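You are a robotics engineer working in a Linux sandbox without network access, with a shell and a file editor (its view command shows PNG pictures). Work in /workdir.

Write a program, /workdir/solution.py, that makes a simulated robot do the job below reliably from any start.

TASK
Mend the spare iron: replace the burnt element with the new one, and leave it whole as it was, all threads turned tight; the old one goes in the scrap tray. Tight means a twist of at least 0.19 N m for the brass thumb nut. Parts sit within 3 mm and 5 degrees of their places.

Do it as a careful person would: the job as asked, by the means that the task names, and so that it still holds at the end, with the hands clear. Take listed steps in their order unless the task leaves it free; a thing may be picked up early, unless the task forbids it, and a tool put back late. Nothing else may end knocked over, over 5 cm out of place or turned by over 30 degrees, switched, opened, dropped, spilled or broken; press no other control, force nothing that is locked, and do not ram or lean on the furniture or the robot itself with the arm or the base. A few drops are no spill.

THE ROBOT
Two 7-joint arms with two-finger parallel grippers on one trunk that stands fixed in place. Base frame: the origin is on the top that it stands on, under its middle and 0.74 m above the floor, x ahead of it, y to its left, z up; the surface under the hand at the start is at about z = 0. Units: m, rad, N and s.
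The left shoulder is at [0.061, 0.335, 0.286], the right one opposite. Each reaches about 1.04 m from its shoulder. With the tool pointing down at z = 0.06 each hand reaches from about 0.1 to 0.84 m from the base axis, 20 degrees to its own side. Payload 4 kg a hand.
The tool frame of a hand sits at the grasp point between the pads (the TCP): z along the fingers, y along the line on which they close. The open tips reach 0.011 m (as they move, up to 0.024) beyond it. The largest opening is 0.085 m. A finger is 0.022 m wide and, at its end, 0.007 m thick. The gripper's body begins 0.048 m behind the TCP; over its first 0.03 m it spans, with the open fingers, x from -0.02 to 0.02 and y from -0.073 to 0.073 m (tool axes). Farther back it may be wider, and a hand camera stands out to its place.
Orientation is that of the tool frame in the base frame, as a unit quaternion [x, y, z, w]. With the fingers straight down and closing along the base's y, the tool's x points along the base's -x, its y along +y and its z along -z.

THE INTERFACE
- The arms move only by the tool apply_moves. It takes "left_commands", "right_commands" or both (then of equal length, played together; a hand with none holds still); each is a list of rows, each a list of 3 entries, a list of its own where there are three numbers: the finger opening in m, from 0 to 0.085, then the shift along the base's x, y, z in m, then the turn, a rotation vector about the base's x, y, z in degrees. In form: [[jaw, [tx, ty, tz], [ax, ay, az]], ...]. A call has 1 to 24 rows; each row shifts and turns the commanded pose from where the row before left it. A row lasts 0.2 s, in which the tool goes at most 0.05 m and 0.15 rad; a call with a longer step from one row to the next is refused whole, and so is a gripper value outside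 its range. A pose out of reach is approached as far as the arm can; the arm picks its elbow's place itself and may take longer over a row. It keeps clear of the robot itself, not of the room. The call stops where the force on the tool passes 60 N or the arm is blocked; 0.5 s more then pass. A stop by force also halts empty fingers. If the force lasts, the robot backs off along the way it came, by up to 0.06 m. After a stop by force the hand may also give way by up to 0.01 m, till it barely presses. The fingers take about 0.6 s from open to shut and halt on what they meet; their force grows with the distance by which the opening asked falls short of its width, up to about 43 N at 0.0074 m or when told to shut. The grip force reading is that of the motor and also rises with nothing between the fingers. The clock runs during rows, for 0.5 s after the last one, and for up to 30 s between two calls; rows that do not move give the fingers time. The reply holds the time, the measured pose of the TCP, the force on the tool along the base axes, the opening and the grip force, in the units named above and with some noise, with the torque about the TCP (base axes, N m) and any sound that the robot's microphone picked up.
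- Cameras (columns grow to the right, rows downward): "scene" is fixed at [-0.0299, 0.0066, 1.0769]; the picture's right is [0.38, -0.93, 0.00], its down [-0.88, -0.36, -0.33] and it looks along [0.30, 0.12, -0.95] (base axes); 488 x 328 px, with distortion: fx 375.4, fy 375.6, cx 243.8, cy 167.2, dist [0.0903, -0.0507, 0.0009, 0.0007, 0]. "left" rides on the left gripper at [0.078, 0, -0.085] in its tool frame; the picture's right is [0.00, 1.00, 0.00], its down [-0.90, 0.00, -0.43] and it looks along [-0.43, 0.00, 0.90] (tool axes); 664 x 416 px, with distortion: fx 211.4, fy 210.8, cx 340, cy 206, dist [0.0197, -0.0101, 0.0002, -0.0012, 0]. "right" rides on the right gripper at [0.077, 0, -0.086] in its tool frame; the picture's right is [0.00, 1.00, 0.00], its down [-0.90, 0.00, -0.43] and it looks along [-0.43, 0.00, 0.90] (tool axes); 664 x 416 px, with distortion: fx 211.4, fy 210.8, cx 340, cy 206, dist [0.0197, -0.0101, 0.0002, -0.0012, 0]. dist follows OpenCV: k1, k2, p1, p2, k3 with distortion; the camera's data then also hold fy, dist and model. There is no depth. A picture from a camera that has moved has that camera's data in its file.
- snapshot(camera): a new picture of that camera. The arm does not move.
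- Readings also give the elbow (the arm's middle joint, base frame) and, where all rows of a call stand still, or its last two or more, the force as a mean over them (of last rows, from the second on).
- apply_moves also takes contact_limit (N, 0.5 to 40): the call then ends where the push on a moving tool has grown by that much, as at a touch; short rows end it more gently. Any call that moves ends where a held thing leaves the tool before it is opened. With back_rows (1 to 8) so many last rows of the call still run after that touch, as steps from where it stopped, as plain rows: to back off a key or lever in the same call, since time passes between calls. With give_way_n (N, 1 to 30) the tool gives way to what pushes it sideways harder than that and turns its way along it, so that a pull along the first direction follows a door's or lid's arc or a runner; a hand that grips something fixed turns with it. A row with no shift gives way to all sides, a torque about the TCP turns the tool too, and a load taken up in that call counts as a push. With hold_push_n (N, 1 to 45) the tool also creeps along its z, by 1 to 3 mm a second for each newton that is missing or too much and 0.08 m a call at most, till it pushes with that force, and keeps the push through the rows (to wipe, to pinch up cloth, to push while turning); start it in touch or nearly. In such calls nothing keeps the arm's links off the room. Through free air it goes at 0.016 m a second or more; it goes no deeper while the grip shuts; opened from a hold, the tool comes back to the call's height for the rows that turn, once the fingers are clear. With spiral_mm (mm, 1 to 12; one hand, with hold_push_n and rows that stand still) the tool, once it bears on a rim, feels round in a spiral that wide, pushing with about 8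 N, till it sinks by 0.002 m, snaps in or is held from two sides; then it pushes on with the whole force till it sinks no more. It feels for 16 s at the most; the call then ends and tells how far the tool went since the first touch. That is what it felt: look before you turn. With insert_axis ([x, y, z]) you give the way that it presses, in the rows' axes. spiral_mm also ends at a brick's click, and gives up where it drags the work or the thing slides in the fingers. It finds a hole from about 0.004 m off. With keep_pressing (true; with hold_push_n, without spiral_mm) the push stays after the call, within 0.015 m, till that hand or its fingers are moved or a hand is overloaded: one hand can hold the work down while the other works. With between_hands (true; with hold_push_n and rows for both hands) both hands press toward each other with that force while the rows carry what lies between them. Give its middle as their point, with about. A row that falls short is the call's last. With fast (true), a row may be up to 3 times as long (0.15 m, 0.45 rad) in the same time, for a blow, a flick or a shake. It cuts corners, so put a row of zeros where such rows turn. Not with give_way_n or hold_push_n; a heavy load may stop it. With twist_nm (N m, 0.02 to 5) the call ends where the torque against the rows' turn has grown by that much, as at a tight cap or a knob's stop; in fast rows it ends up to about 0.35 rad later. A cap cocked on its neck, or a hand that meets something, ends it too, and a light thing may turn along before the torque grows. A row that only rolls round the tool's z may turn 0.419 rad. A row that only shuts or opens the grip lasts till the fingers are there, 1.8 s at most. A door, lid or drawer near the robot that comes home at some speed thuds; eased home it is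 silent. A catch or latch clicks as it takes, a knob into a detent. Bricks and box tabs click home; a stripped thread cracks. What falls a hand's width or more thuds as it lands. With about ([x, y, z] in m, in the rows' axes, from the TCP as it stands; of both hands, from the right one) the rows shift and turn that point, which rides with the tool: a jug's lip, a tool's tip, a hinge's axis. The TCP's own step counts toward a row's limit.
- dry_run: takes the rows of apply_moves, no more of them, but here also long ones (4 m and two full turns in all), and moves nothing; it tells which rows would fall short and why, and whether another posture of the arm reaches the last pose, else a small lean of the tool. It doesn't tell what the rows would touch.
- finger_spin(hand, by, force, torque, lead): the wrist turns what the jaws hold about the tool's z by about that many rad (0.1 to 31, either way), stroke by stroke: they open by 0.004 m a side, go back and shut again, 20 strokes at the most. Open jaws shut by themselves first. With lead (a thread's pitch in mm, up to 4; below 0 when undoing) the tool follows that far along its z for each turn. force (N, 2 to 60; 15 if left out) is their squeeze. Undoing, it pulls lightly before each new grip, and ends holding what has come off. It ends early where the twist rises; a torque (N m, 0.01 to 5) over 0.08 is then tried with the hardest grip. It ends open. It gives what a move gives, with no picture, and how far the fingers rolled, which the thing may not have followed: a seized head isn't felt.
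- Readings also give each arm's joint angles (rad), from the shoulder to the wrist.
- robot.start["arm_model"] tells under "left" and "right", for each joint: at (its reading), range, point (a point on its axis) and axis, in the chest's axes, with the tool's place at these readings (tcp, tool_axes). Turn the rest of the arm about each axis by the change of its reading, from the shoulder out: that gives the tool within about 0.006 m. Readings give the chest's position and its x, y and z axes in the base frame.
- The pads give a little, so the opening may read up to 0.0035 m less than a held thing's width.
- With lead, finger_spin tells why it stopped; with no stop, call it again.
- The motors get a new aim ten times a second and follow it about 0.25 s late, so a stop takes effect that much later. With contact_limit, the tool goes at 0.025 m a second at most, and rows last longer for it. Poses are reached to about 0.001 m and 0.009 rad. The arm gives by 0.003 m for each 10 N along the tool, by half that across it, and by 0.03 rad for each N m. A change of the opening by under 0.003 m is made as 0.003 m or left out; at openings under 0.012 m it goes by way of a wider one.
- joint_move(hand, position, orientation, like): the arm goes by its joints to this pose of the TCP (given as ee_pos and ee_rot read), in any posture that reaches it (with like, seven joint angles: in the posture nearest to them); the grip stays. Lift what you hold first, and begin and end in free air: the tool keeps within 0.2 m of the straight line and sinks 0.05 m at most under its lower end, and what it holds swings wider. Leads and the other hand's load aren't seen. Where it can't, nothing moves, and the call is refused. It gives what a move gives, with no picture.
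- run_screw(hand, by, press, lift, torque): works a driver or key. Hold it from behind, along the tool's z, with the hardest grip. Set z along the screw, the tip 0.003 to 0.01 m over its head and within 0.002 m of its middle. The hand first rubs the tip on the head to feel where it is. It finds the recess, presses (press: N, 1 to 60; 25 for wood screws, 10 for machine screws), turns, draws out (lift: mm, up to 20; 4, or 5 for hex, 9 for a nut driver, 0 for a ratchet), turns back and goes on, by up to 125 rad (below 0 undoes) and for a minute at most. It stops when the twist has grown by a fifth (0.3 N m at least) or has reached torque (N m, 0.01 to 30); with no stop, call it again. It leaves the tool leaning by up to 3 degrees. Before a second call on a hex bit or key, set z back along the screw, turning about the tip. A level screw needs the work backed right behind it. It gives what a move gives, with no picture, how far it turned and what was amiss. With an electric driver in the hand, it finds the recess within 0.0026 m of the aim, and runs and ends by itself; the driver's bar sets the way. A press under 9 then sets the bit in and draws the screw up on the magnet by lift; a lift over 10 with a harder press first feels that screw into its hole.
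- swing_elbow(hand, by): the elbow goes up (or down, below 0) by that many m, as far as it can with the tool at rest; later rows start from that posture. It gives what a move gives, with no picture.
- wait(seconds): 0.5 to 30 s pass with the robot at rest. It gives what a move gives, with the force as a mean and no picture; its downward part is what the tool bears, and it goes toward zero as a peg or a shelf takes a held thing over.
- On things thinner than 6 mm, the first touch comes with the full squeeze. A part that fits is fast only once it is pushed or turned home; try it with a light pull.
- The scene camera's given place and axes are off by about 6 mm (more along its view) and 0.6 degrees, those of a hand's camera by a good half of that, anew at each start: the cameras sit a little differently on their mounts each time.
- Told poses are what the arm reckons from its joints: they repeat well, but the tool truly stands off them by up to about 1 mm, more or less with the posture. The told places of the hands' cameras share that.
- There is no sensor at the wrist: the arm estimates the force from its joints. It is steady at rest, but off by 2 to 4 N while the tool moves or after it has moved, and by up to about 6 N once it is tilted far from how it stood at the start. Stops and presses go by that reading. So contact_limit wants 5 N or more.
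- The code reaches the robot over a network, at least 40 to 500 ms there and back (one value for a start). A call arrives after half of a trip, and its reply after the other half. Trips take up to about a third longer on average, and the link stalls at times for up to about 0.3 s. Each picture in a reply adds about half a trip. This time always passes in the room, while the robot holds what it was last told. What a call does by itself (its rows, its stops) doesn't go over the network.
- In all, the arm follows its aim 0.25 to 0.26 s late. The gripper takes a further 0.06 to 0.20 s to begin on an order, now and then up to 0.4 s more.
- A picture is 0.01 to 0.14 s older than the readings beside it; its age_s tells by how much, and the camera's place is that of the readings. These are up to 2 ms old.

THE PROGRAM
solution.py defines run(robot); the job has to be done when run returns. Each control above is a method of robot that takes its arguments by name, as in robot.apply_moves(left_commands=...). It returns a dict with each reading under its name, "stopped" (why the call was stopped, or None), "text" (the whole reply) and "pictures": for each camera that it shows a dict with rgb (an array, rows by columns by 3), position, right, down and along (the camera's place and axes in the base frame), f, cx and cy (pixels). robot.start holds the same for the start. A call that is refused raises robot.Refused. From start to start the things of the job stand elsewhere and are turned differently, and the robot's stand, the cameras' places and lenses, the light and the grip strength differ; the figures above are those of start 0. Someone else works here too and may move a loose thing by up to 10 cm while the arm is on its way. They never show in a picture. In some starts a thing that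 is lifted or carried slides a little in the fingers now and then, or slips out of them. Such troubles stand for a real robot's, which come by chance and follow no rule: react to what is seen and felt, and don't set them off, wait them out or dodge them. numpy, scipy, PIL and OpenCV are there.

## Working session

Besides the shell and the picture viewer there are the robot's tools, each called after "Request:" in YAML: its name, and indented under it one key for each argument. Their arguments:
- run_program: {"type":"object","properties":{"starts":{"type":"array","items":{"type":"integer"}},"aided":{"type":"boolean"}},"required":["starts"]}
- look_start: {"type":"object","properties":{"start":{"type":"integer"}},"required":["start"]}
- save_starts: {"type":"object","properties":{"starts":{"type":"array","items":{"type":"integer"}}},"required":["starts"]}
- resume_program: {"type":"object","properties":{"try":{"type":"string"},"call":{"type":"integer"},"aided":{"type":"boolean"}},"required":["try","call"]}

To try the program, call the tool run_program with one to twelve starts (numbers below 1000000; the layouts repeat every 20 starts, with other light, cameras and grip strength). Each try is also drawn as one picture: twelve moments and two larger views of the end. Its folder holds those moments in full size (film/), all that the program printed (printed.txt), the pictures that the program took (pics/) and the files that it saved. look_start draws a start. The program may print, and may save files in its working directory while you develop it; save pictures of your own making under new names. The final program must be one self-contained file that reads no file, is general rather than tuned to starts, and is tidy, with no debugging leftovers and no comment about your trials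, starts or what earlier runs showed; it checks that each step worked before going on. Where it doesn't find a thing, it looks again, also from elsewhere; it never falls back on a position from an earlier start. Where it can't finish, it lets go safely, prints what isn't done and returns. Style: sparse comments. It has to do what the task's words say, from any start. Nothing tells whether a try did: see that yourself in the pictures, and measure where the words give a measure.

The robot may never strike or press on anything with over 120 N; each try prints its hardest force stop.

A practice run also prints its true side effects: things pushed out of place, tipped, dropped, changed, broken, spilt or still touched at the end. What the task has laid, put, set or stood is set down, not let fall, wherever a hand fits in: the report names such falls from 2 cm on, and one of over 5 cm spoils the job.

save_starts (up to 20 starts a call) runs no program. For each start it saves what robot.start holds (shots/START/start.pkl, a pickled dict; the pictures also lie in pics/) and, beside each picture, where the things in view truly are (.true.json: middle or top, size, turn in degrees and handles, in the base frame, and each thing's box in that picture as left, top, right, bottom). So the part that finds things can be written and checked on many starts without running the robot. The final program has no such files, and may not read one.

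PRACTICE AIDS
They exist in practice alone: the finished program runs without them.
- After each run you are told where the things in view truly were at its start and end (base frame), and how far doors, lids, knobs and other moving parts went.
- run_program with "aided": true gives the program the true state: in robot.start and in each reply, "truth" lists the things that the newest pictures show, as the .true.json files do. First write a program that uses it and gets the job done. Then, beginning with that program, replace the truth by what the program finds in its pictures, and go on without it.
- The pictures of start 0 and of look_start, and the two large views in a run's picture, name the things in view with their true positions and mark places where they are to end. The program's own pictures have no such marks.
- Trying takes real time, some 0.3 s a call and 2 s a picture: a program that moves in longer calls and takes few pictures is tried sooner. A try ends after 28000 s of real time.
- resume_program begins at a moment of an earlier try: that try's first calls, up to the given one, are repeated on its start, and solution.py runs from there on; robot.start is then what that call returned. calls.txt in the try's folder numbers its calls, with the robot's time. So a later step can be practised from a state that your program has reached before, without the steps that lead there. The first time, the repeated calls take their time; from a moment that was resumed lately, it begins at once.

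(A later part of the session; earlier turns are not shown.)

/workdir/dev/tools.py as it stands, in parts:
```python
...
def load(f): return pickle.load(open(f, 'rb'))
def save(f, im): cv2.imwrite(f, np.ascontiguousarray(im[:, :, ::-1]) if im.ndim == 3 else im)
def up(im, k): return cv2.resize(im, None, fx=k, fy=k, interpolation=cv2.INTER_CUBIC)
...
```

```bash
cd /workdir; ls; ls dev runs; cat dev/base.py; cat dev/e6.py; nproc; free -g
```

```text
dev
pics
runs
shots
solution.py
start0
v
dev:
base.py
cL0.npy
cR0.npy
cal0.py
cal1.py
e1.py
e2.py
e3.py
e4.py
e5.py
e6.py
m1.py
tools.py
vis0.py

runs:
002_start0
003_start0
004_start0
005_start0
006_start0
007_start0
008_start0
009_start0
010_start0
011_start1
011_start2
011_start3
011_start4
011_start5
011_start6
011_start7
011_start8
import numpy as np, cv2, pickle
np.set_printoptions(suppress=True, linewidth=200)
from scipy.spatial.transform import Rotation as Rot

DOWN = np.array([[-1., 0, 0], [0, 1, 0], [0, 0, -1]])
Z = [0, 0, 0]
def Rz(a): return Rot.from_euler('z', a, degrees=True).as_matrix()
def Ry(a): return Rot.from_euler('y', a, degrees=True).as_matrix()
def Rx(a): return Rot.from_euler('x', a, degrees=True).as_matrix()
def Q(yaw, tilt=0): return Rz(yaw) @ Ry(tilt) @ DOWN

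class Arm:
    def __init__(self, robot, side):
        self.robot, self.side = robot, side
        self.take(robot.start)
        self.jaw = min(0.085, self.width)
        self.cp, self.cR = self.p, self.R
    def take(self, r):
        s = self.side
        self.r = r
        self.p = np.array(r[s + '_ee_pos'], float)
        self.R = Rot.from_quat(r[s + '_ee_rot']).as_matrix()
        self.width = r[s + '_grip_width']
        self.force = np.array(r.get(s + '_mean force', r[s + '_wrist_force']), float)
        self.torque = np.array(r[s + '_ft_torque'], float)
        self.q = np.array(r[s + '_joint angles'], float)
        return r
    def rows(self, rows, **kw):
        r = self.take(self.robot.apply_moves(**{self.side + '_commands': rows}, **kw))
        self.jaw = rows[-1][0]
        for j, d, a in rows:
            self.cp = self.cp + d
            self.cR = Rot.from_rotvec(a, degrees=True).as_matrix() @ self.cR
        if r['stopped'] or 'hold_push_n' in kw or 'give_way_n' in kw: self.cp, self.cR = self.p, self.R
        return r
    def go(self, p=None, R=None, jaw=None, step=0.045, still=0, **kw):
        p = self.cp if p is None else np.array(p, float)
        R = self.cR if R is None else R
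        if jaw is not None: self.jaw = jaw
        d = p - self.cp
        rv = Rot.from_matrix(R @ self.cR.T).as_rotvec()
        n = int(max(1, np.ceil(np.linalg.norm(d) / step), np.ceil(np.linalg.norm(rv) / 0.145)))
        rows = [[self.jaw, (d / n).tolist(), np.degrees(rv / n).tolist()]] * n + [[self.jaw, Z, Z]] * still
        for i in range(0, len(rows), 24):
            r = self.rows(rows[i:i + 24], **kw)
            if r['stopped']: break
        return r
    def by(self, d, **kw): return self.go(self.cp + d, **kw)
    def grip(self, jaw): return self.rows([[jaw, Z, Z]])
    def show(self, tag=''):
        e = Rot.from_matrix(self.R @ DOWN.T).as_rotvec(degrees=True)
        yaw = np.degrees(np.arctan2(-self.R[0, 1], self.R[1, 1]))
        print(tag, self.side[0], 't', self.r['time'], 'p', self.p.round(4), 'err', ((self.p - self.cp) * 1000).round(1), 'yaw %.2f' % yaw, 'z', np.degrees(self.R[:2, 2]).round(2), 'w', self.width, 'gf', self.r[self.side + '_finger_force'], 'F', self.force, 'T', self.torque, 'q', self.q.round(2), self.r['stopped'] or '', {k: v for k, v in self.r.items() if not k.startswith(('left', 'right', 'chest', 'text', 'truth', 'pictures', 'time', 'stopped'))} or '')
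    def snap(self, name=None, cam=None):
        r = self.robot.snapshot(camera=cam or self.side)
        pic = r['pictures'][cam or self.side]
        if name:
            pickle.dump({'pic': pic, 'p': self.p, 'R': self.R, 'truth': r.get('truth'), 'w': self.width, 'q': self.q}, open(name + '.pkl', 'wb'))
        self.truth = r.get('truth')
        return pic
    def fine(self, p, R, n=3, show=False):
        for _ in range(n):
            dR = R @ self.R.T
            self.go(self.cp + np.array(p) - self.p, dR @ self.cR)
            if show: self.show('fine')
            if np.linalg.norm(self.p - p) < 0.0003: break
    def spin(self, **kw):
        r = self.take(self.robot.finger_spin(hand=self.side, **kw))
        self.jaw = min(0.085, self.width)
        self.cp, self.cR = self.p, self.R
        return r

def truth(r, *names):
    for t in (r if isinstance(r, list) else r.get('truth', [])):
        if 'foot_top_z' in t and (not names or any(n in t['name'] for n in names)): print('   T', t['name'], t['centre'], t['size'], t['yaw'], t['tilt'], t['foot_top_z'])

SH = {'left': np.array([0.06, 0.33, 0.286]), 'right': np.array([0.06, -0.33, 0.286])}
def wrist(side, p, R): return np.array(p) - 0.3095 * R[:, 2] - SH[side]
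def yaw_of(R): return np.degrees(np.arctan2(-R[0, 1], R[1, 1]))
def twist(side, p, R):
    w = wrist(side, p, R)
    return (yaw_of(R) - np.degrees(np.arctan2(w[1], w[0]))) % 360 - 180
def travel(A, p, R, jaw=None, step=0.04, **kw):
    p = np.array(p, float)
    if jaw is not None: A.jaw = jaw
    az = lambda p, R: np.degrees(np.arctan2(*wrist(A.side, p, R)[1::-1]))
    now = twist(A.side, A.cp, A.cR)
    guess = np.degrees(A.q[6]) * (1 if A.side == 'right' else -1)
    now += 360 * round((guess - now) / 360)
    dy = twist(A.side, p, R) - now + az(p, R) - az(A.cp, A.cR)
    sw = Rot.from_matrix(Rz(-dy) @ R @ A.cR.T).as_rotvec()
    n = int(max(1, np.ceil(np.linalg.norm(p - A.cp) / step), np.ceil(np.hypot(np.radians(dy), np.linalg.norm(sw)) / 0.14)))
    Rs = [Rz(dy * k / n) @ Rot.from_rotvec(sw * k / n).as_matrix() @ A.cR for k in range(n + 1)]
    ps = np.round((p - A.cp) * np.arange(n + 1)[:, None] / n, 4)
    rows = [[A.jaw, (ps[k + 1] - ps[k]).round(4).tolist(), Rot.from_matrix(Rs[k + 1] @ Rs[k].T).as_rotvec(degrees=True).tolist()] for k in range(n)]
    for i in range(0, n, 24):
        r = A.rows(rows[i:i + 24], **kw)
        if r['stopped']: break
    if np.linalg.norm(A.p - p) > 0.004:
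        A.show('SHORT'); print([l for l in r['text'].split('\n') if not l.startswith(('left_', 'right_', 'chest', 'time'))]); A.cp, A.cR = A.p, A.R
    return r
def thing(lst, name):
    return [t for t in lst if name in t['name'] and 'foot_top_z' in t]
def run(robot):
    L, R = Arm(robot, 'left'), Arm(robot, 'right')
    T = robot.start['truth']
    mat = np.array(thing(T, 'mat')[0]['centre']); mat[2] = 0
    travel(L, [0.36, 0.40, 0.30], Q(-180, 10)); L.snap('L_park'); L.show()
    for k, (d, yaw, tilt) in enumerate([([0.0, -0.02, 0.17], -90, 0), ([0.05, 0, 0.19], -180, 25), ([0.0, 0.03, 0.17], -260, 0)]):
        travel(R, mat + d, Q(yaw, tilt)); R.snap('Rc%d' % k); R.show()
    travel(R, [0.36, -0.36, 0.28], Q(-180, 20)); R.snap('R_park'); R.show()
    for k, (d, yaw, tilt) in enumerate([([0.0, -0.02, 0.17], -90, 0), ([0.05, 0, 0.19], -180, 25), ([0.0, 0.03, 0.17], -270, 0)]):
        travel(L, mat + d, Q(yaw, tilt)); L.snap('Lc%d' % k); L.show()
    travel(L, [0.36, 0.40, 0.30], Q(-180, 10))
    for tries in range(3):
        e = thing(R.truth, 'new el')[0]; truth([e])
        a = np.radians(e['yaw']); ax = np.array([np.cos(a), np.sin(a), 0])
        b = np.array(e['centre']) - 0.0635 * ax; b[2] = 0.004
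        for tilt in (0, 5, 10, 15, 20, 25, 30):
            O = Q(e['yaw'], tilt); p = b - 0.024 * O[:, 2] + [0, 0, 0.011 * np.sin(np.radians(tilt))]
            if np.linalg.norm(wrist('right', p, O)) > 0.255: break
        print('tilt', tilt, 'twist', twist('right', p, O))
        travel(R, p + [0, 0, 0.12], O, jaw=0.045); truth(R.r, 'new el')
        travel(R, p + [0, 0, 0.04], O); R.snap('e_pre%d' % tries); R.show(); truth(R.truth, 'new el')
        e2 = thing(R.truth, 'new el')[0]
        if np.linalg.norm(np.array(e2['centre']) - e['centre']) > 0.003: continue
        travel(R, p, O, contact_limit=8); R.show(); truth(R.r, 'new el')
        R.grip(0.0); R.show()
        break
    def log(tag):
        e = thing(R.r['truth'], 'new el')
        R.show(tag)
        if e: print('     rel', (R.R.T @ (np.array(e[0]['centre']) - R.p) * 1000).round(1), round(e[0]['yaw'] - yaw_of(R.R), 1), e[0]['tilt'], e[0]['centre'])
    log('gripped')
    travel(R, p + [0, 0, 0.02], O); log('lift')
    for k in range(4):
        travel(R, p + [0.05, 0, 0.06], O); log('a')
        if R.width < 0.01: break
        travel(R, [mat[0] + 0.08, -0.33, 0.13], Q(-90, tilt)); log('b')
        if k == 0: R.snap('e_held')
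        if R.width < 0.01: break
    R.snap('e_end')
    if R.width > 0.01:
        travel(R, p + [0, 0, 0.1], O); travel(R, p + [0, 0, 0.01], O); travel(R, p - [0, 0, 0.003], O, contact_limit=6); R.grip(0.045)
    R.by([0, 0, 0.08])
2
               total        used        free      shared  buff/cache   available
Mem:               3           0           3           0           0           3
Swap:              0           0           0
```

```bash
cd /workdir; cat dev/tools.py dev/vis0.py dev/cal0.py dev/cal1.py; cat shots/0/pics/*scene.true.json | head -150
```

```text
import numpy as np, cv2, pickle
def project(pic, P):
    P = np.asarray(P, float)
    d = P - pic['position']
    z = d @ pic['along']
    x, y = d @ pic['right'] / z, d @ pic['down'] / z
    k1, k2, p1, p2, k3 = pic['dist']
    r2 = x * x + y * y
    k = 1 + r2 * (k1 + r2 * (k2 + r2 * k3))
    u = pic['f'] * (x * k + 2 * p1 * x * y + p2 * (r2 + 2 * x * x)) + pic['cx']
    v = pic['fy'] * (y * k + p1 * (r2 + 2 * y * y) + 2 * p2 * x * y) + pic['cy']
    bad = (z < 1e-3) | (r2 > 4.5)
    return np.stack([np.where(bad, -1e4, u), np.where(bad, -1e4, v)], -1)
def rect(pic, o, ex, ey, w, h, res):
    a = (np.arange(int(w / res)) + .5) * res - w / 2
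    b = (np.arange(int(h / res)) + .5) * res - h / 2
    P = np.array(o) + a[None, :, None] * np.array(ex) + b[:, None, None] * np.array(ey)
    uv = project(pic, P).astype(np.float32)
    return cv2.remap(pic['rgb'], uv[..., 0], uv[..., 1], cv2.INTER_CUBIC)
def load(f): return pickle.load(open(f, 'rb'))
def save(f, im): cv2.imwrite(f, np.ascontiguousarray(im[:, :, ::-1]) if im.ndim == 3 else im)
def up(im, k): return cv2.resize(im, None, fx=k, fy=k, interpolation=cv2.INTER_CUBIC)
def grid(im, w, h, res, oa=0, ob=0, sa=1, sb=1, step=0.01, col=(0,255,255)):
    """ticks; the picture's columns run along sa*a, rows along sb*b, centre (oa, ob)"""
    im = im.copy(); ov = im.copy()
    H, W = im.shape[:2]
    for k in range(int(np.ceil((oa - w / 2) / step)), int((oa + w / 2) / step) + 1):
        u = int(round((sa * (k * step - oa) + w / 2) / res - .5))
        cv2.line(ov, (u, 0), (u, H), col, 1); cv2.putText(im, '%d' % round(k * step * 1000), (u + 1, 12), 0, 0.38, (255, 255, 0), 1); cv2.putText(ov, '%d' % round(k * step * 1000), (u + 1, 12), 0, 0.38, (255, 255, 0), 1)
    for k in range(int(np.ceil((ob - h / 2) / step)), int((ob + h / 2) / step) + 1):
        v = int(round((sb * (k * step - ob) + h / 2) / res - .5))
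        cv2.line(ov, (0, v), (W, v), col, 1); cv2.putText(im, '%d' % round(k * step * 1000), (1, v - 1), 0, 0.38, (255, 255, 0), 1); cv2.putText(ov, '%d' % round(k * step * 1000), (1, v - 1), 0, 0.38, (255, 255, 0), 1)
    return cv2.addWeighted(im, 0.75, ov, 0.25, 0)
import numpy as np, cv2, pickle, glob
from scipy.spatial.transform import Rotation as Rot
from scipy.optimize import least_squares
from tools import *
np.set_printoptions(suppress=True, linewidth=200, precision=4)
def corrected(pic, c):
    A = np.stack([pic['right'], pic['down'], pic['along']], 1)
    u, _, vt = np.linalg.svd(A); A = u @ vt
    p = dict(pic); p['position'] = pic['position'] + A @ c[3:6]
    A = A @ Rot.from_rotvec(c[:3]).as_matrix()
    p['right'], p['down'], p['along'] = A.T
    if len(c) > 6:
        p['f'] = pic['f'] * (1 + c[6]); p['fy'] = pic['fy'] * (1 + c[6]); p['cx'] = pic['cx'] + c[7] * 200; p['cy'] = pic['cy'] + c[8] * 200
    return p
def poly(pts, step, closed=True):
    pts = np.array(pts, float); P = []; T = []
    for a, b in zip(pts, np.roll(pts, -1, 0)) if closed else zip(pts[:-1], pts[1:]):
        L = np.linalg.norm(b - a); n = max(1, int(L / step))
        P.append(a + (b - a) * ((np.arange(n) + .5) / n)[:, None]); T.append(np.tile((b - a) / L, (n, 1)))
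    return np.vstack(P), np.vstack(T)
def profiles(pic, P, T, R, ds=0.5):
    uv = project(pic, P); t = project(pic, P + 1e-4 * T) - uv
    t /= np.linalg.norm(t, axis=1, keepdims=True) + 1e-12
    n = np.stack([-t[:, 1], t[:, 0]], 1)
    s = np.arange(-R, R + ds / 2, ds)
    im = pic['rgb'].astype(np.float32)
    pr = 0
    for k in (-1, 0, 1):
        q = (uv[:, None] + n[:, None] * s[None, :, None] + k * t[:, None]).astype(np.float32)
        pr = pr + cv2.remap(im, q[..., 0], q[..., 1], cv2.INTER_CUBIC) / 3
    ok = (uv[:, 0] > R + 2) & (uv[:, 0] < im.shape[1] - R - 3) & (uv[:, 1] > R + 2) & (uv[:, 1] < im.shape[0] - R - 3)
    return uv, n, s, pr, ok
import sys; sys.path.insert(0,'dev')
from vis0 import *
def matedges(pic, R):
    P, T = poly([[0.205,-0.08,0.009],[0.355,-0.08,0.009],[0.355,0.22,0.009],[0.205,0.22,0.009]], 0.004)
    N = np.cross(T, [0,0,1.])   # outward
    facing = ((pic['position'] - P) * N).sum(1) > 0
    P[facing, 2] = 0.0
    uv, n, s, pr, ok = profiles(pic, P, T, R)
    flip = ((project(pic, P + 1e-4 * N) - uv) * n).sum(1) < 0
    n[flip] *= -1; pr[flip] = pr[flip, ::-1]
    g = pr[:, 2:, 0] - pr[:, :-2, 0]
    k = g[:, 1:-1].argmax(1) + 1; i = np.arange(len(k))
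    a, b, c = g[i, k-1], g[i, k], g[i, k+1]
    off = s[k+1] + 0.25 * (a - c) / np.minimum(a - 2*b + c, -1e-6)
    ins = pr[i, np.maximum(k - 6, 0)]
    ok &= (b > 15) & (ins[:,1] > ins[:,0] * 1.15)
    return P[ok], (uv + n * off[:, None])[ok], n[ok], facing[ok]
def calib(files, n=6, usefacing=True):
    D = [load(f) for f in files]
    c = np.zeros(n)
    for R in (16, 8, 4, 4):
        obs = [matedges(corrected(d['pic'], c), R) for d in D]
        if not usefacing: obs = [tuple(x[~o[3]] for x in o) for o in obs]
        f = lambda c: np.concatenate([((project(corrected(d['pic'], c), o[0]) - o[1]) * o[2]).sum(1) for d, o in zip(D, obs)])
        c = least_squares(f, c, loss='cauchy', f_scale=R / 8).x
    print('deg', np.degrees(c[:3]), 'mm', c[3:6] * 1000, c[6:])
    for fn, d, o in zip(files, D, obs):
        r = ((project(corrected(d['pic'], c), o[0]) - o[1]) * o[2]).sum(1)
        if len(r): print(fn, len(r), 'mad %.2f' % np.median(abs(r)), 'far %.2f' % np.median(r[~o[3]]) if (~o[3]).any() else '', 'near %.2f' % np.median(r[o[3]]) if o[3].any() else '')
    return c
if __name__ == '__main__':
    Lf = [f'runs/003_start0/{n}.pkl' for n in ('top180','side0','side1','n1L')] + [f'runs/007_start0/{n}.pkl' for n in ('nutup2','cover0','cover1')] + [f'runs/009_start0/{n}.pkl' for n in ('c_pre','c_grip','c_away','c_table','p0','p1','p2','p3','p4')]
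    c = calib(Lf); np.save('dev/cL0.npy', c); calib(Lf, 9)
    Rf = [f'runs/002_start0/{n}.pkl' for n in ('iron0','iron1','iron2','el0','el1')] + [f'runs/003_start0/{n}.pkl' for n in ('n0','n1','n2','n3')] + ['runs/007_start0/nutup.pkl','runs/007_start0/nuttable.pkl']
    c = calib(Rf); np.save('dev/cR0.npy', c)
import sys; sys.path.insert(0,'dev')
from vis0 import *
from cal0 import matedges
def corr(pic, c):
    p = corrected(pic, c[:6])
    R = Rot.from_rotvec(c[9:12]).as_matrix(); o = np.array([0.28, 0.07, 0])
    p['position'] = R @ (p['position'] - o) + o + c[6:9]
    for k in ('right', 'down', 'along'): p[k] = R @ p[k]
    return p
def calib(files, usefacing=False):
    D = [load(f) for f in files]
    c = np.zeros(12)
    for R in (16, 8, 4, 4):
        obs = [matedges(corr(d['pic'], c), R) for d in D]
        use = [tuple(x[~o[3]] for x in o) for o in obs]
        f = lambda c: np.concatenate([((project(corr(d['pic'], c), o[0]) - o[1]) * o[2]).sum(1) for d, o in zip(D, use)] + [c[6:9] / 0.002, c[9:] / 0.003])
        c = least_squares(f, c, loss='cauchy', f_scale=R / 8).x
    print('deg', np.degrees(c[:3]), 'mm', c[3:6] * 1000, 'base', c[6:9] * 1000, np.degrees(c[9:]))
    for fn, d, o in zip(files, D, obs):
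        r = ((project(corr(d['pic'], c), o[0]) - o[1]) * o[2]).sum(1)
        if len(r): print(fn, len(r), 'mad %.2f' % np.median(abs(r)), 'far %.2f' % np.median(r[~o[3]]) if (~o[3]).any() else '', 'near %.2f' % np.median(r[o[3]]) if o[3].any() else '')
    return c
if __name__ == '__main__':
    Lf = [f'runs/003_start0/{n}.pkl' for n in ('top180','side0','side1','n1L')] + [f'runs/007_start0/{n}.pkl' for n in ('nutup2','cover0','cover1')] + [f'runs/009_start0/{n}.pkl' for n in ('c_pre','c_grip','c_away','c_table','p0','p1','p2','p3','p4')]
    c = calib(Lf); np.save('dev/cL0.npy', c)
    Rf = [f'runs/002_start0/{n}.pkl' for n in ('iron0','iron1','iron2','el0','el1')] + [f'runs/003_start0/{n}.pkl' for n in ('n0','n1','n2','n3')] + ['runs/007_start0/nutup.pkl','runs/007_start0/nuttable.pkl']
    c = calib(Rf); np.save('dev/cR0.npy', c)
    c = np.load('dev/cL0.npy')
    out = []
    for n, z in (('p1', 0.031), ('p1', 0.049)):
        p = corr(load(f'runs/009_start0/{n}.pkl')['pic'], c)
        out.append(grid(rect(p, [0.28, 0.072, z], [0, 1, 0], [1, 0, 0], 0.27, 0.13, 0.0002), 0.27, 0.13, 0.0002, 0.072, 0.28))
    p = corr(load(f'runs/009_start0/p4.pkl')['pic'], c)
    out.append(grid(rect(p, [0.28, 0.072, 0.045], [0, 1, 0], [0, 0, -1], 0.27, 0.06, 0.0002), 0.27, 0.06, 0.0002, 0.072, 0.045, 1, -1))
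    save('v/a.png', (255 * (np.vstack(out) / 255.) ** 0.7).astype(np.uint8))
{"time_s": 0.0, "things": [{"name": "new element", "centre": [0.344, -0.241, 0.012], "size": [0.222, 0.095, 0.024], "yaw": -9.0, "tilt": 0, "foot_top_z": [0.0, 0.024], "box": [338, 175, 386, 248]}, {"name": "iron cover", "centre": [0.28, 0.072, 0.072], "size": [0.243, 0.111, 0.1], "yaw": -90.0, "tilt": 0, "foot_top_z": [0.022, 0.122], "box": [215, 154, 299, 204]}, {"name": "brass thumb nut", "centre": [0.28, 0.173, 0.064], "size": [0.025, 0.025, 0.014], "yaw": -90.0, "tilt": 0, "foot_top_z": [0.057, 0.071], "box": [223, 163, 232, 173]}, {"name": "brass thumb nut", "centre": [0.28, -0.008, 0.064], "size": [0.025, 0.025, 0.014], "yaw": -90.0, "tilt": 0, "foot_top_z": [0.057, 0.071], "box": [282, 187, 292, 196]}, {"name": "scrap tray", "top": [0.261, 0.416, 0.004], "size": [0.264, 0.139], "yaw": -71.0}, {"name": "iron leaflet", "centre": [0.615, 0.121, 0.133], "size": [0.42, 0.193, 0.265], "yaw": -92.0, "tilt": 0, "foot_top_z": [0.0, 0.265], "box": [211, -2, 362, 138]}, {"name": "scrap tray", "centre": [0.261, 0.416, 0.014], "size": [0.27, 0.145, 0.028], "yaw": -71.0, "tilt": 0, "foot_top_z": [0.0, 0.028], "box": [109, 125, 197, 176]}, {"name": "rubber service mat", "centre": [0.28, 0.07, 0.005], "size": [0.3, 0.15, 0.009], "yaw": -90.0, "tilt": 0, "foot_top_z": [0.0, 0.009], "box": [203, 148, 317, 230]}, {"name": "soleplate", "centre": [0.28, 0.072, 0.038], "size": [0.247, 0.115, 0.058], "yaw": -90.0, "tilt": 0, "foot_top_z": [0.009, 0.067], "box": [214, 167, 299, 206]}]}
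```

```bash
cd /workdir; cat > dev/mont.py <<'E'
import sys; sys.path.insert(0,'dev')
from tools import *
def mont(files, out, cols=2, k=1):
    ims=[]
    for f in files:
        d=load(f); im=np.ascontiguousarray(d['pic']['rgb'] if 'pic' in d else d['rgb']).copy()
        if k!=1: im=up(im,k)
        cv2.putText(im,f.replace('runs/','').replace('.pkl',''),(4,14),0,0.5,(255,255,0),1); ims.append(im)
    while len(ims)%cols: ims.append(ims[0]*0)
    save(out,np.vstack([np.hstack(ims[i:i+cols]) for i in range(0,len(ims),cols)]))
if __name__=='__main__':
    mont(sys.argv[3:],sys.argv[1],int(sys.argv[2]))
E
python3 dev/mont.py v/a.png 3 runs/011_start1/{L_park,R_park,Rc0,Rc1,Lc2,e_held}.pkl runs/011_start4/{L_park,R_park,Rc0,Rc1,e_pre0,e_held}.pkl; python3 - <<'E'
import pickle, pprint
s=pickle.load(open('/workdir/shots/0/start.pkl','rb'))
pprint.pprint(s['arm_model']); print([k for k in s])
E
```

```text
{'left': {'at': [0.12462,
                 0.24504,
                 0.53093,
                 1.62473,
                 -0.12828,
                 1.30481,
                 -2.71538],
          'axis': [[0.0, 0.0, -1.0],
                   [0.1243, 0.9923, 0.0],
                   [0.2408, -0.0302, 0.9701],
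                   [-0.3802, 0.9167, 0.1228],
                   [0.8788, 0.3995, -0.2612],
                   [-0.414, 0.9103, -0.0006],
                   [0.0019, 0.0002, -1.0]],
          'point': [[0.06, 0.33, -0.1283],
                    [0.0607, 0.3353, 0.0],
                    [0.1121, 0.3353, 0.2041],
                    [0.1652, 0.3231, 0.4074],
                    [0.3508, 0.4005, 0.3522],
                    [0.4439, 0.4427, 0.3245],
                    [0.4443, 0.4426, 0.1571]],
          'range': [[-3.05433, 3.05433],
                    [-2.19911, 2.19911],
                    [-3.05433, 3.05433],
                    [0.03491, 2.53073],
                    [-3.05433, 3.05433],
                    [-2.04204, 2.04204],
                    [-3.05433, 3.05433]],
          'slides': [False, False, False, False, False, False, False],
          'tcp': [0.4446, 0.4426, 0.015],
          'tool_axes': [[-1.0, -0.0006, -0.0019],
                        [-0.0006, 1.0, 0.0002],
                        [0.0019, 0.0002, -1.0]]},
 'right': {'at': [0.33598,
                  0.44872,
                  -0.38903,
                  1.40866,
                  0.17104,
                  1.31685,
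                  2.40978],
           'axis': [[0.0, 0.0, 1.0],
                    [-0.3297, 0.9441, 0.0],
                    [-0.4096, -0.143, -0.901],
                    [-0.6277, 0.7609, 0.1645],
                    [-0.7195, -0.6477, 0.2508],
                    [-0.6691, 0.7432, -0.0003],
                    [-0.0005, -0.0001, 1.0]],
           'point': [[0.06, -0.33, -0.1283],
                     [0.0618, -0.3351, 0.0],
                     [0.15, -0.311, 0.1896],
                     [0.2322, -0.2761, 0.3802],
                     [0.3782, -0.1362, 0.329],
                     [0.4543, -0.0675, 0.3024],
                     [0.4542, -0.0673, 0.135]],
           'range': [[-3.05433, 3.05433],
                     [-2.19911, 2.19911],
                     [-3.05433, 3.05433],
                     [0.03491, 2.53073],
                     [-3.05433, 3.05433],
                     [-2.04204, 2.04204],
                     [-3.05433, 3.05433]],
           'slides': [False, False, False, False, False, False, False],
           'tcp': [0.4543, -0.0673, -0.0071],
           'tool_axes': [[-1.0, -0.0013, -0.0005],
                         [-0.0013, 1.0, 0.0001],
                         [0.0005, 0.0001, -1.0]]}}
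['stopped', 'text', 'time', 'left_ee_pos', 'left_ee_rot', 'left_wrist_force', 'left_ft_torque', 'left_grip_width', 'left_finger_force', 'left_joint angles', 'left_elbow', 'right_ee_pos', 'right_ee_rot', 'right_wrist_force', 'right_ft_torque', 'right_grip_width', 'right_finger_force', 'right_joint angles', 'right_elbow', 'chest position', 'chest axes', 'pictures', 'arm_model']
```

View /workdir/v/a.png

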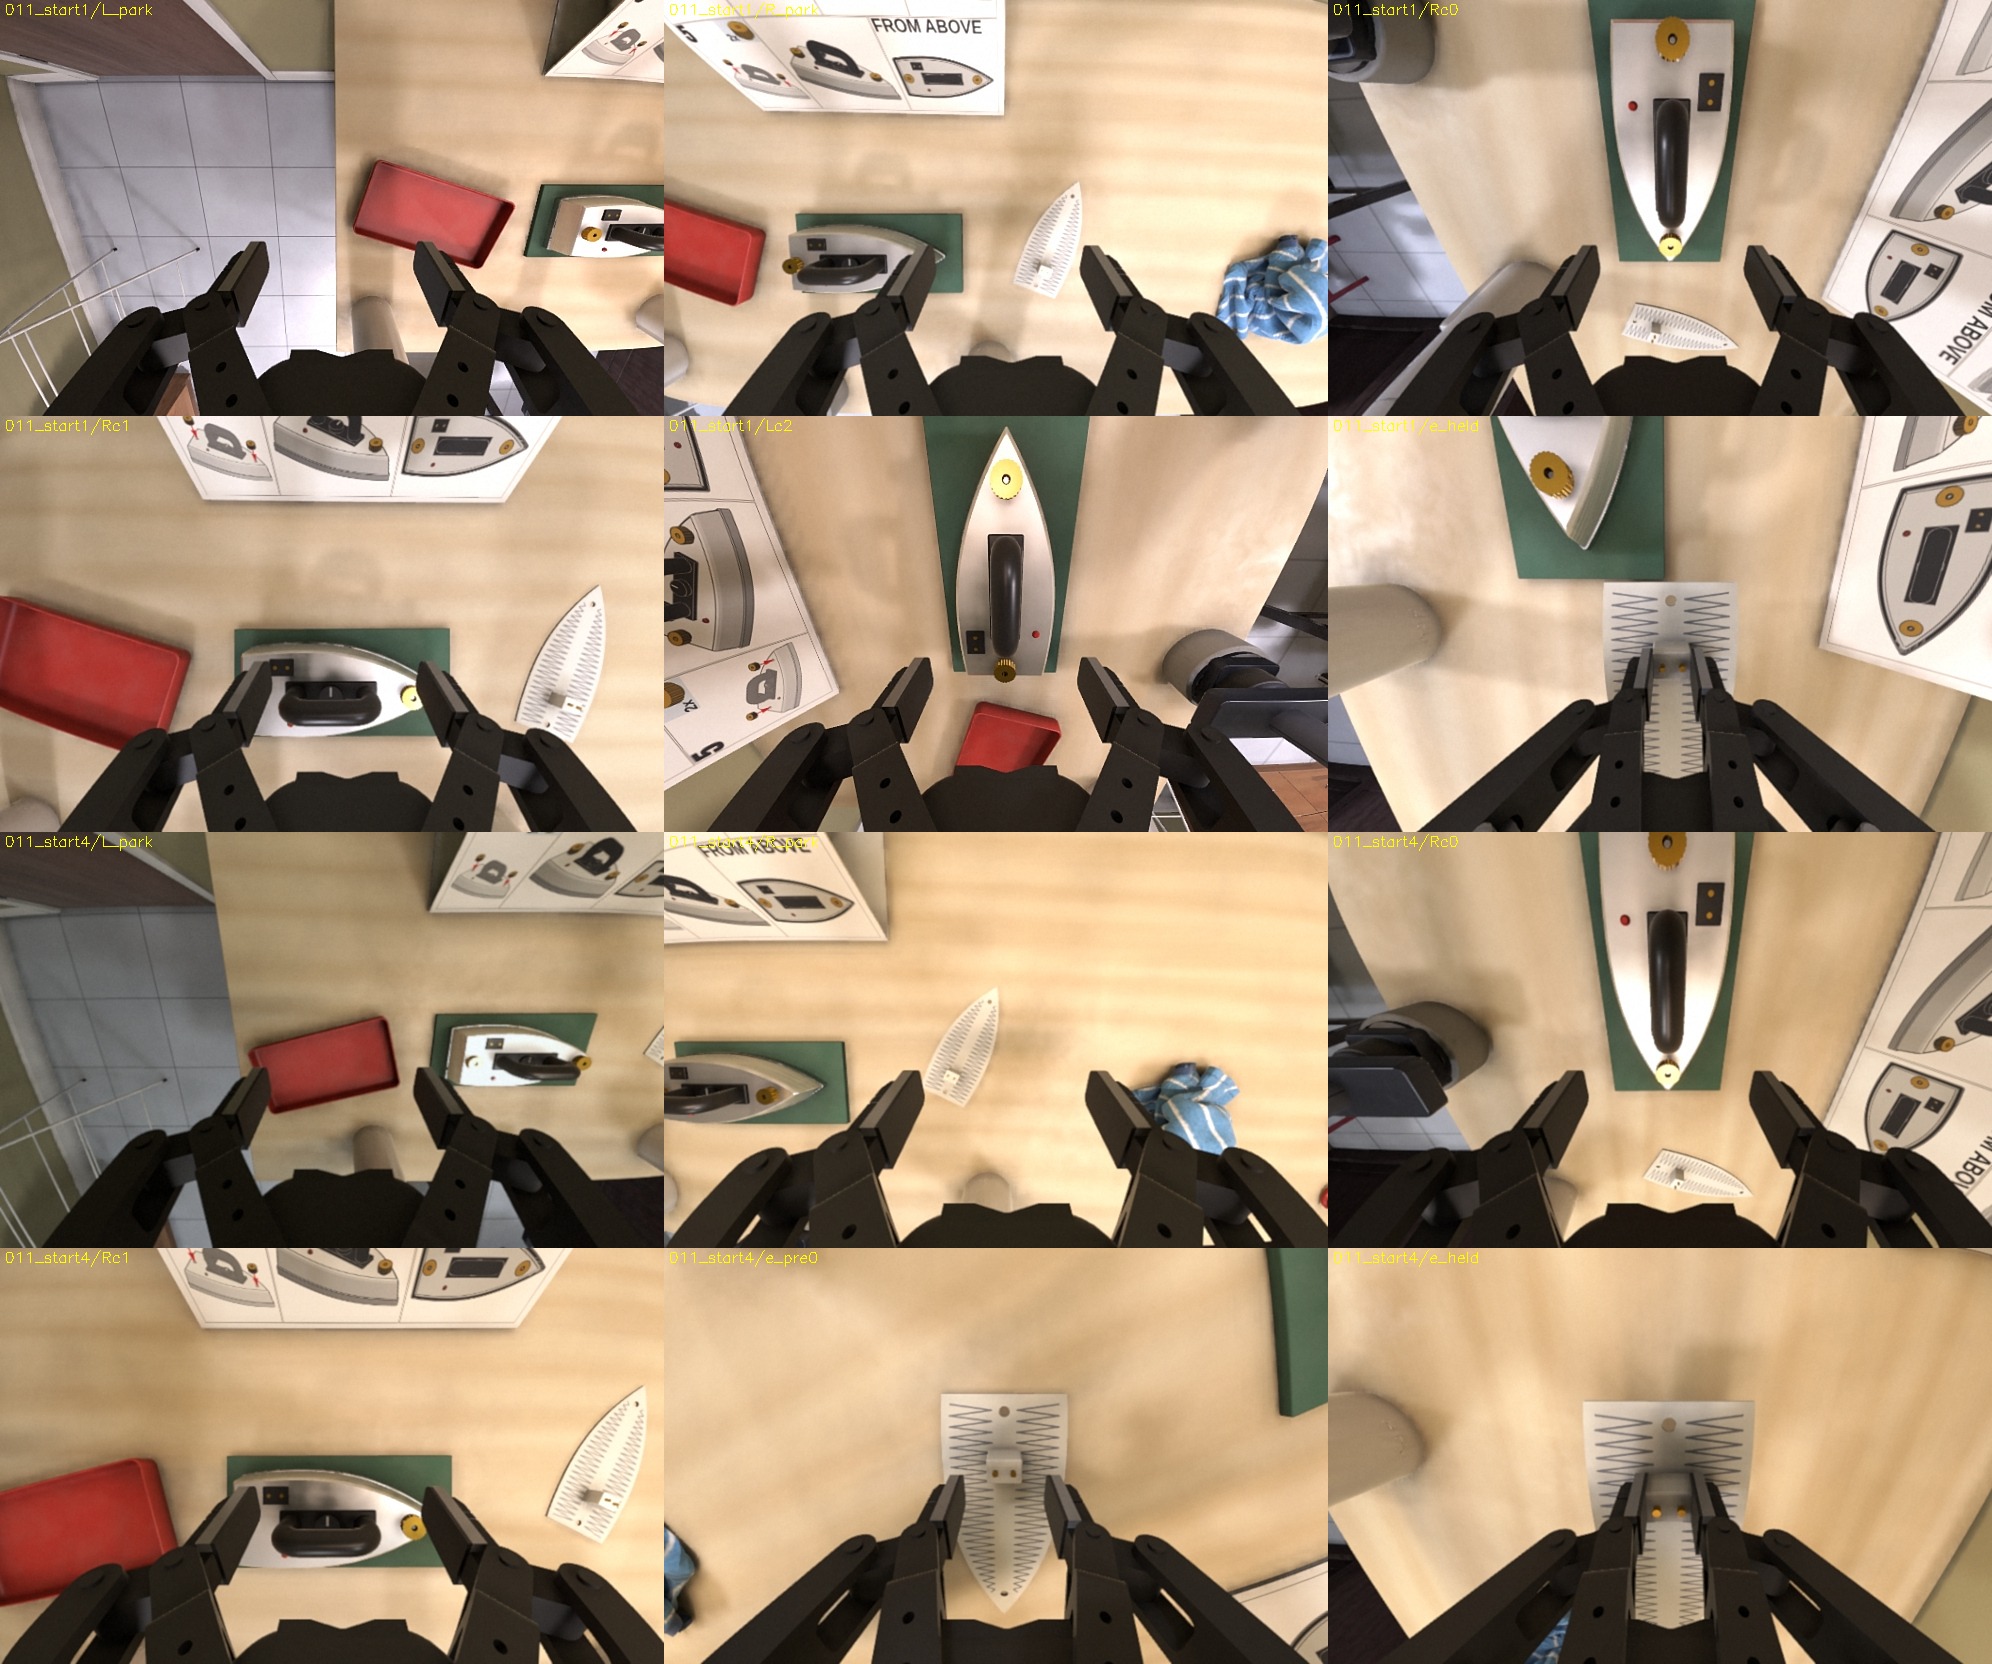

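```bash
cd /workdir; sed -n 92,102p runs/007_start0/calls.txt | cut -c1-220; cat dev/e3.py | head -60; tail -12 runs/007_start0/printed.txt | cut -c1-260
```

```text
92 253.9 s apply_moves
93 255.0 s apply_moves
94 256.3 s apply_moves
95 258.1 s apply_moves
96 259.6 s apply_moves
97 259.8 s snapshot
98 261.1 s apply_moves
99 261.4 s snapshot
def run(robot):
    L, R = Arm(robot, 'left'), Arm(robot, 'right')
    R.jaw = 0.021
    R.by([0, 0, 0.012]); R.show(); R.snap('nutup')
    R.go([0.28, -0.04, 0.16], Q(-90)); R.show()
    R.go([0.14, -0.12, 0.16], Q(-90)); R.go([0.14, -0.12, 0.04])
    R.go([0.14, -0.12, 0.0205], contact_limit=6, step=0.005); R.show('nut down')
    R.grip(0.04); R.by([0, 0, 0.05]); R.show(); R.snap('nuttable'); truth(R.truth, 'nut')
    R.go([0.25, -0.3, 0.25]); R.show()
    L.go([0.28, 0.173, 0.2], Q(-90), jaw=0.034)
    L.go([0.28, 0.173, 0.12], Q(-210)); L.show()
    L.fine([0.28, 0.173, 0.10], Q(-210), n=5, show=True)
    L.go(L.cp + [0, 0, -0.017]); L.show()
    for k in range(16):
        r = L.rows([[0.021, Z, Z]] + [[0.021, [0, 0, 0.0005 / 12], [0, 0, 15]]] * 12); L.show('turned')
        if k >= 11:
            r = L.rows([[0.021, [0, 0, 0.003], Z], [0.021, Z, Z], [0.021, Z, Z]]); L.show('pulled')
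            if L.force[2] > -3: break
            L.by([0, 0, -0.003])
        r = L.rows([[0.033, Z, Z]] + [[0.033, Z, [0, 0, -15]]] * 12)
    L.by([0, 0, 0.015]); L.snap('nutup2')
    L.go([0.28, 0.19, 0.16], Q(-90)); L.go([0.14, 0.14, 0.16]); L.go([0.14, 0.14, 0.04])
    L.go([0.14, 0.14, 0.0205], contact_limit=6, step=0.005); L.show('nut down')
    L.grip(0.04); L.by([0, 0, 0.15]); L.show()
    L.go([0.28, 0.082, 0.2], Q(-90), jaw=0.06); L.show(); L.snap('cover0')
    L.go([0.28, 0.082, 0.115]); L.show(); L.snap('cover1')
turned l t 204.8 p [0.2802 0.1725 0.0839] err [-0.3 -0.1 -3.1] yaw -29.55 z [-0.08  0.14] w 0.0239 gf 20.6 F [-0.1  0.   4.7] T [ 0.13  0.08 -0.07] q [ 1.19  0.41  0.74  2.4  -0.58  0.51 -2.6 ]  
turned l t 212.0 p [0.28   0.1727 0.0837] err [-0.5  0.1 -3.8] yaw -29.91 z [-0.16  0.28] w 0.0239 gf 16.9 F [ 1.1 -0.4 -0.4] T [-0.08  0.15 -0.1 ] q [ 1.18  0.41  0.73  2.4  -0.57  0.51 -2.6 ]  
turned l t 219.2 p [0.2804 0.1724 0.0841] err [-0.1 -0.2 -3.9] yaw -29.55 z [-0.05  0.25] w 0.0239 gf 16.8 F [ 0.6 -1.2  3.4] T [ 0.29  0.21 -0.09] q [ 1.18  0.41  0.73  2.39 -0.57  0.51 -2.62]  
turned l t 226.8 p [0.2809 0.1723 0.0834] err [ 0.4 -0.3 -5.1] yaw -29.80 z [-0.08  0.14] w 0.0239 gf 16.8 F [ 1.3 -3.2  0.6] T [-0.04  0.16 -0.09] q [ 1.18  0.41  0.72  2.4  -0.57  0.5  -2.61]  
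turned l t 234.1 p [0.2804 0.1724 0.0836] err [-0.1 -0.2 -5.4] yaw -29.80 z [-0.16  0.28] w 0.0239 gf 16.7 F [ 1.   0.  -0.2] T [ 0.02 -0.06 -0.11] q [ 1.19  0.42  0.74  2.39 -0.58  0.52 -2.59]  
pulled l t 235.4 p [0.2803 0.1726 0.0838] err [-0.2  0.  -8.2] yaw -29.91 z [-0.16  0.28] w 0.0239 gf 16.5 F [ 1.73 -0.58 -7.21] T [ 0.   -0.07 -0.06] q [ 1.19  0.42  0.74  2.39 -0.58  0.52 -2.59]  
turned l t 243.5 p [0.2801 0.173  0.0833] err [-0.4  0.4 -6.2] yaw -30.02 z [0.01 0.47] w 0.0239 gf 16.6 F [-1.8 -0.5 -0.5] T [-0.21  0.02  0.07] q [ 1.19  0.41  0.73  2.4  -0.57  0.5  -2.61]  
pulled l t 244.8 p [0.2797 0.1732 0.0853] err [-0.8  0.6 -7.2] yaw -30.02 z [0.01 0.47] w 0.0239 gf 16.9 F [-0.05 -0.32 -1.02] T [-0.18  0.06 -0.02] q [ 1.2   0.4   0.74  2.39 -0.56  0.51 -2.62]  
nut down l t 255.0 p [0.1405 0.1383 0.0909] err [ 0.5 -1.7 70.4] yaw -90.00 z [-0.32  0.32] w 0.0239 gf 16.5 F [0.1 0.3 0.5] T [ 0.1  -0.04 -0.02] q [ 0.8   0.27 -0.43  2.53  0.3   0.38 -3.07]  
 l t 258.1 p [0.1397 0.1384 0.241 ] err [-0.3 -1.6 70.5] yaw -89.84 z [-0.08  0.57] w 0.0405 gf 0.0 F [ 1.9 -0.7 -0.2] T [-0.06  0.22 -0.05] q [ 0.57 -0.17 -0.5   2.22 -0.09  1.08 -2.6 ]  
 l t 259.6 p [0.2812 0.0804 0.2696] err [ 1.2 -1.6 69.6] yaw -89.92 z [-0.41  0.73] w 0.0603 gf 0.1 F [ 0.  -0.6 -1.4] T [ 0.03 -0.16  0.08] q [ 0.48  0.14 -0.41  1.85  0.06  1.18 -2.49]  
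 l t 261.1 p [0.2804 0.0797 0.1853] err [ 0.4 -2.3 70.3] yaw -89.84 z [-0.24  0.57] w 0.0603 gf 0.0 F [-0.2 -0.5  0.5] T [ 0.23 -0.09 -0.14] q [ 0.53  0.26 -0.39  2.03  0.13  0.89 -2.56]  
```

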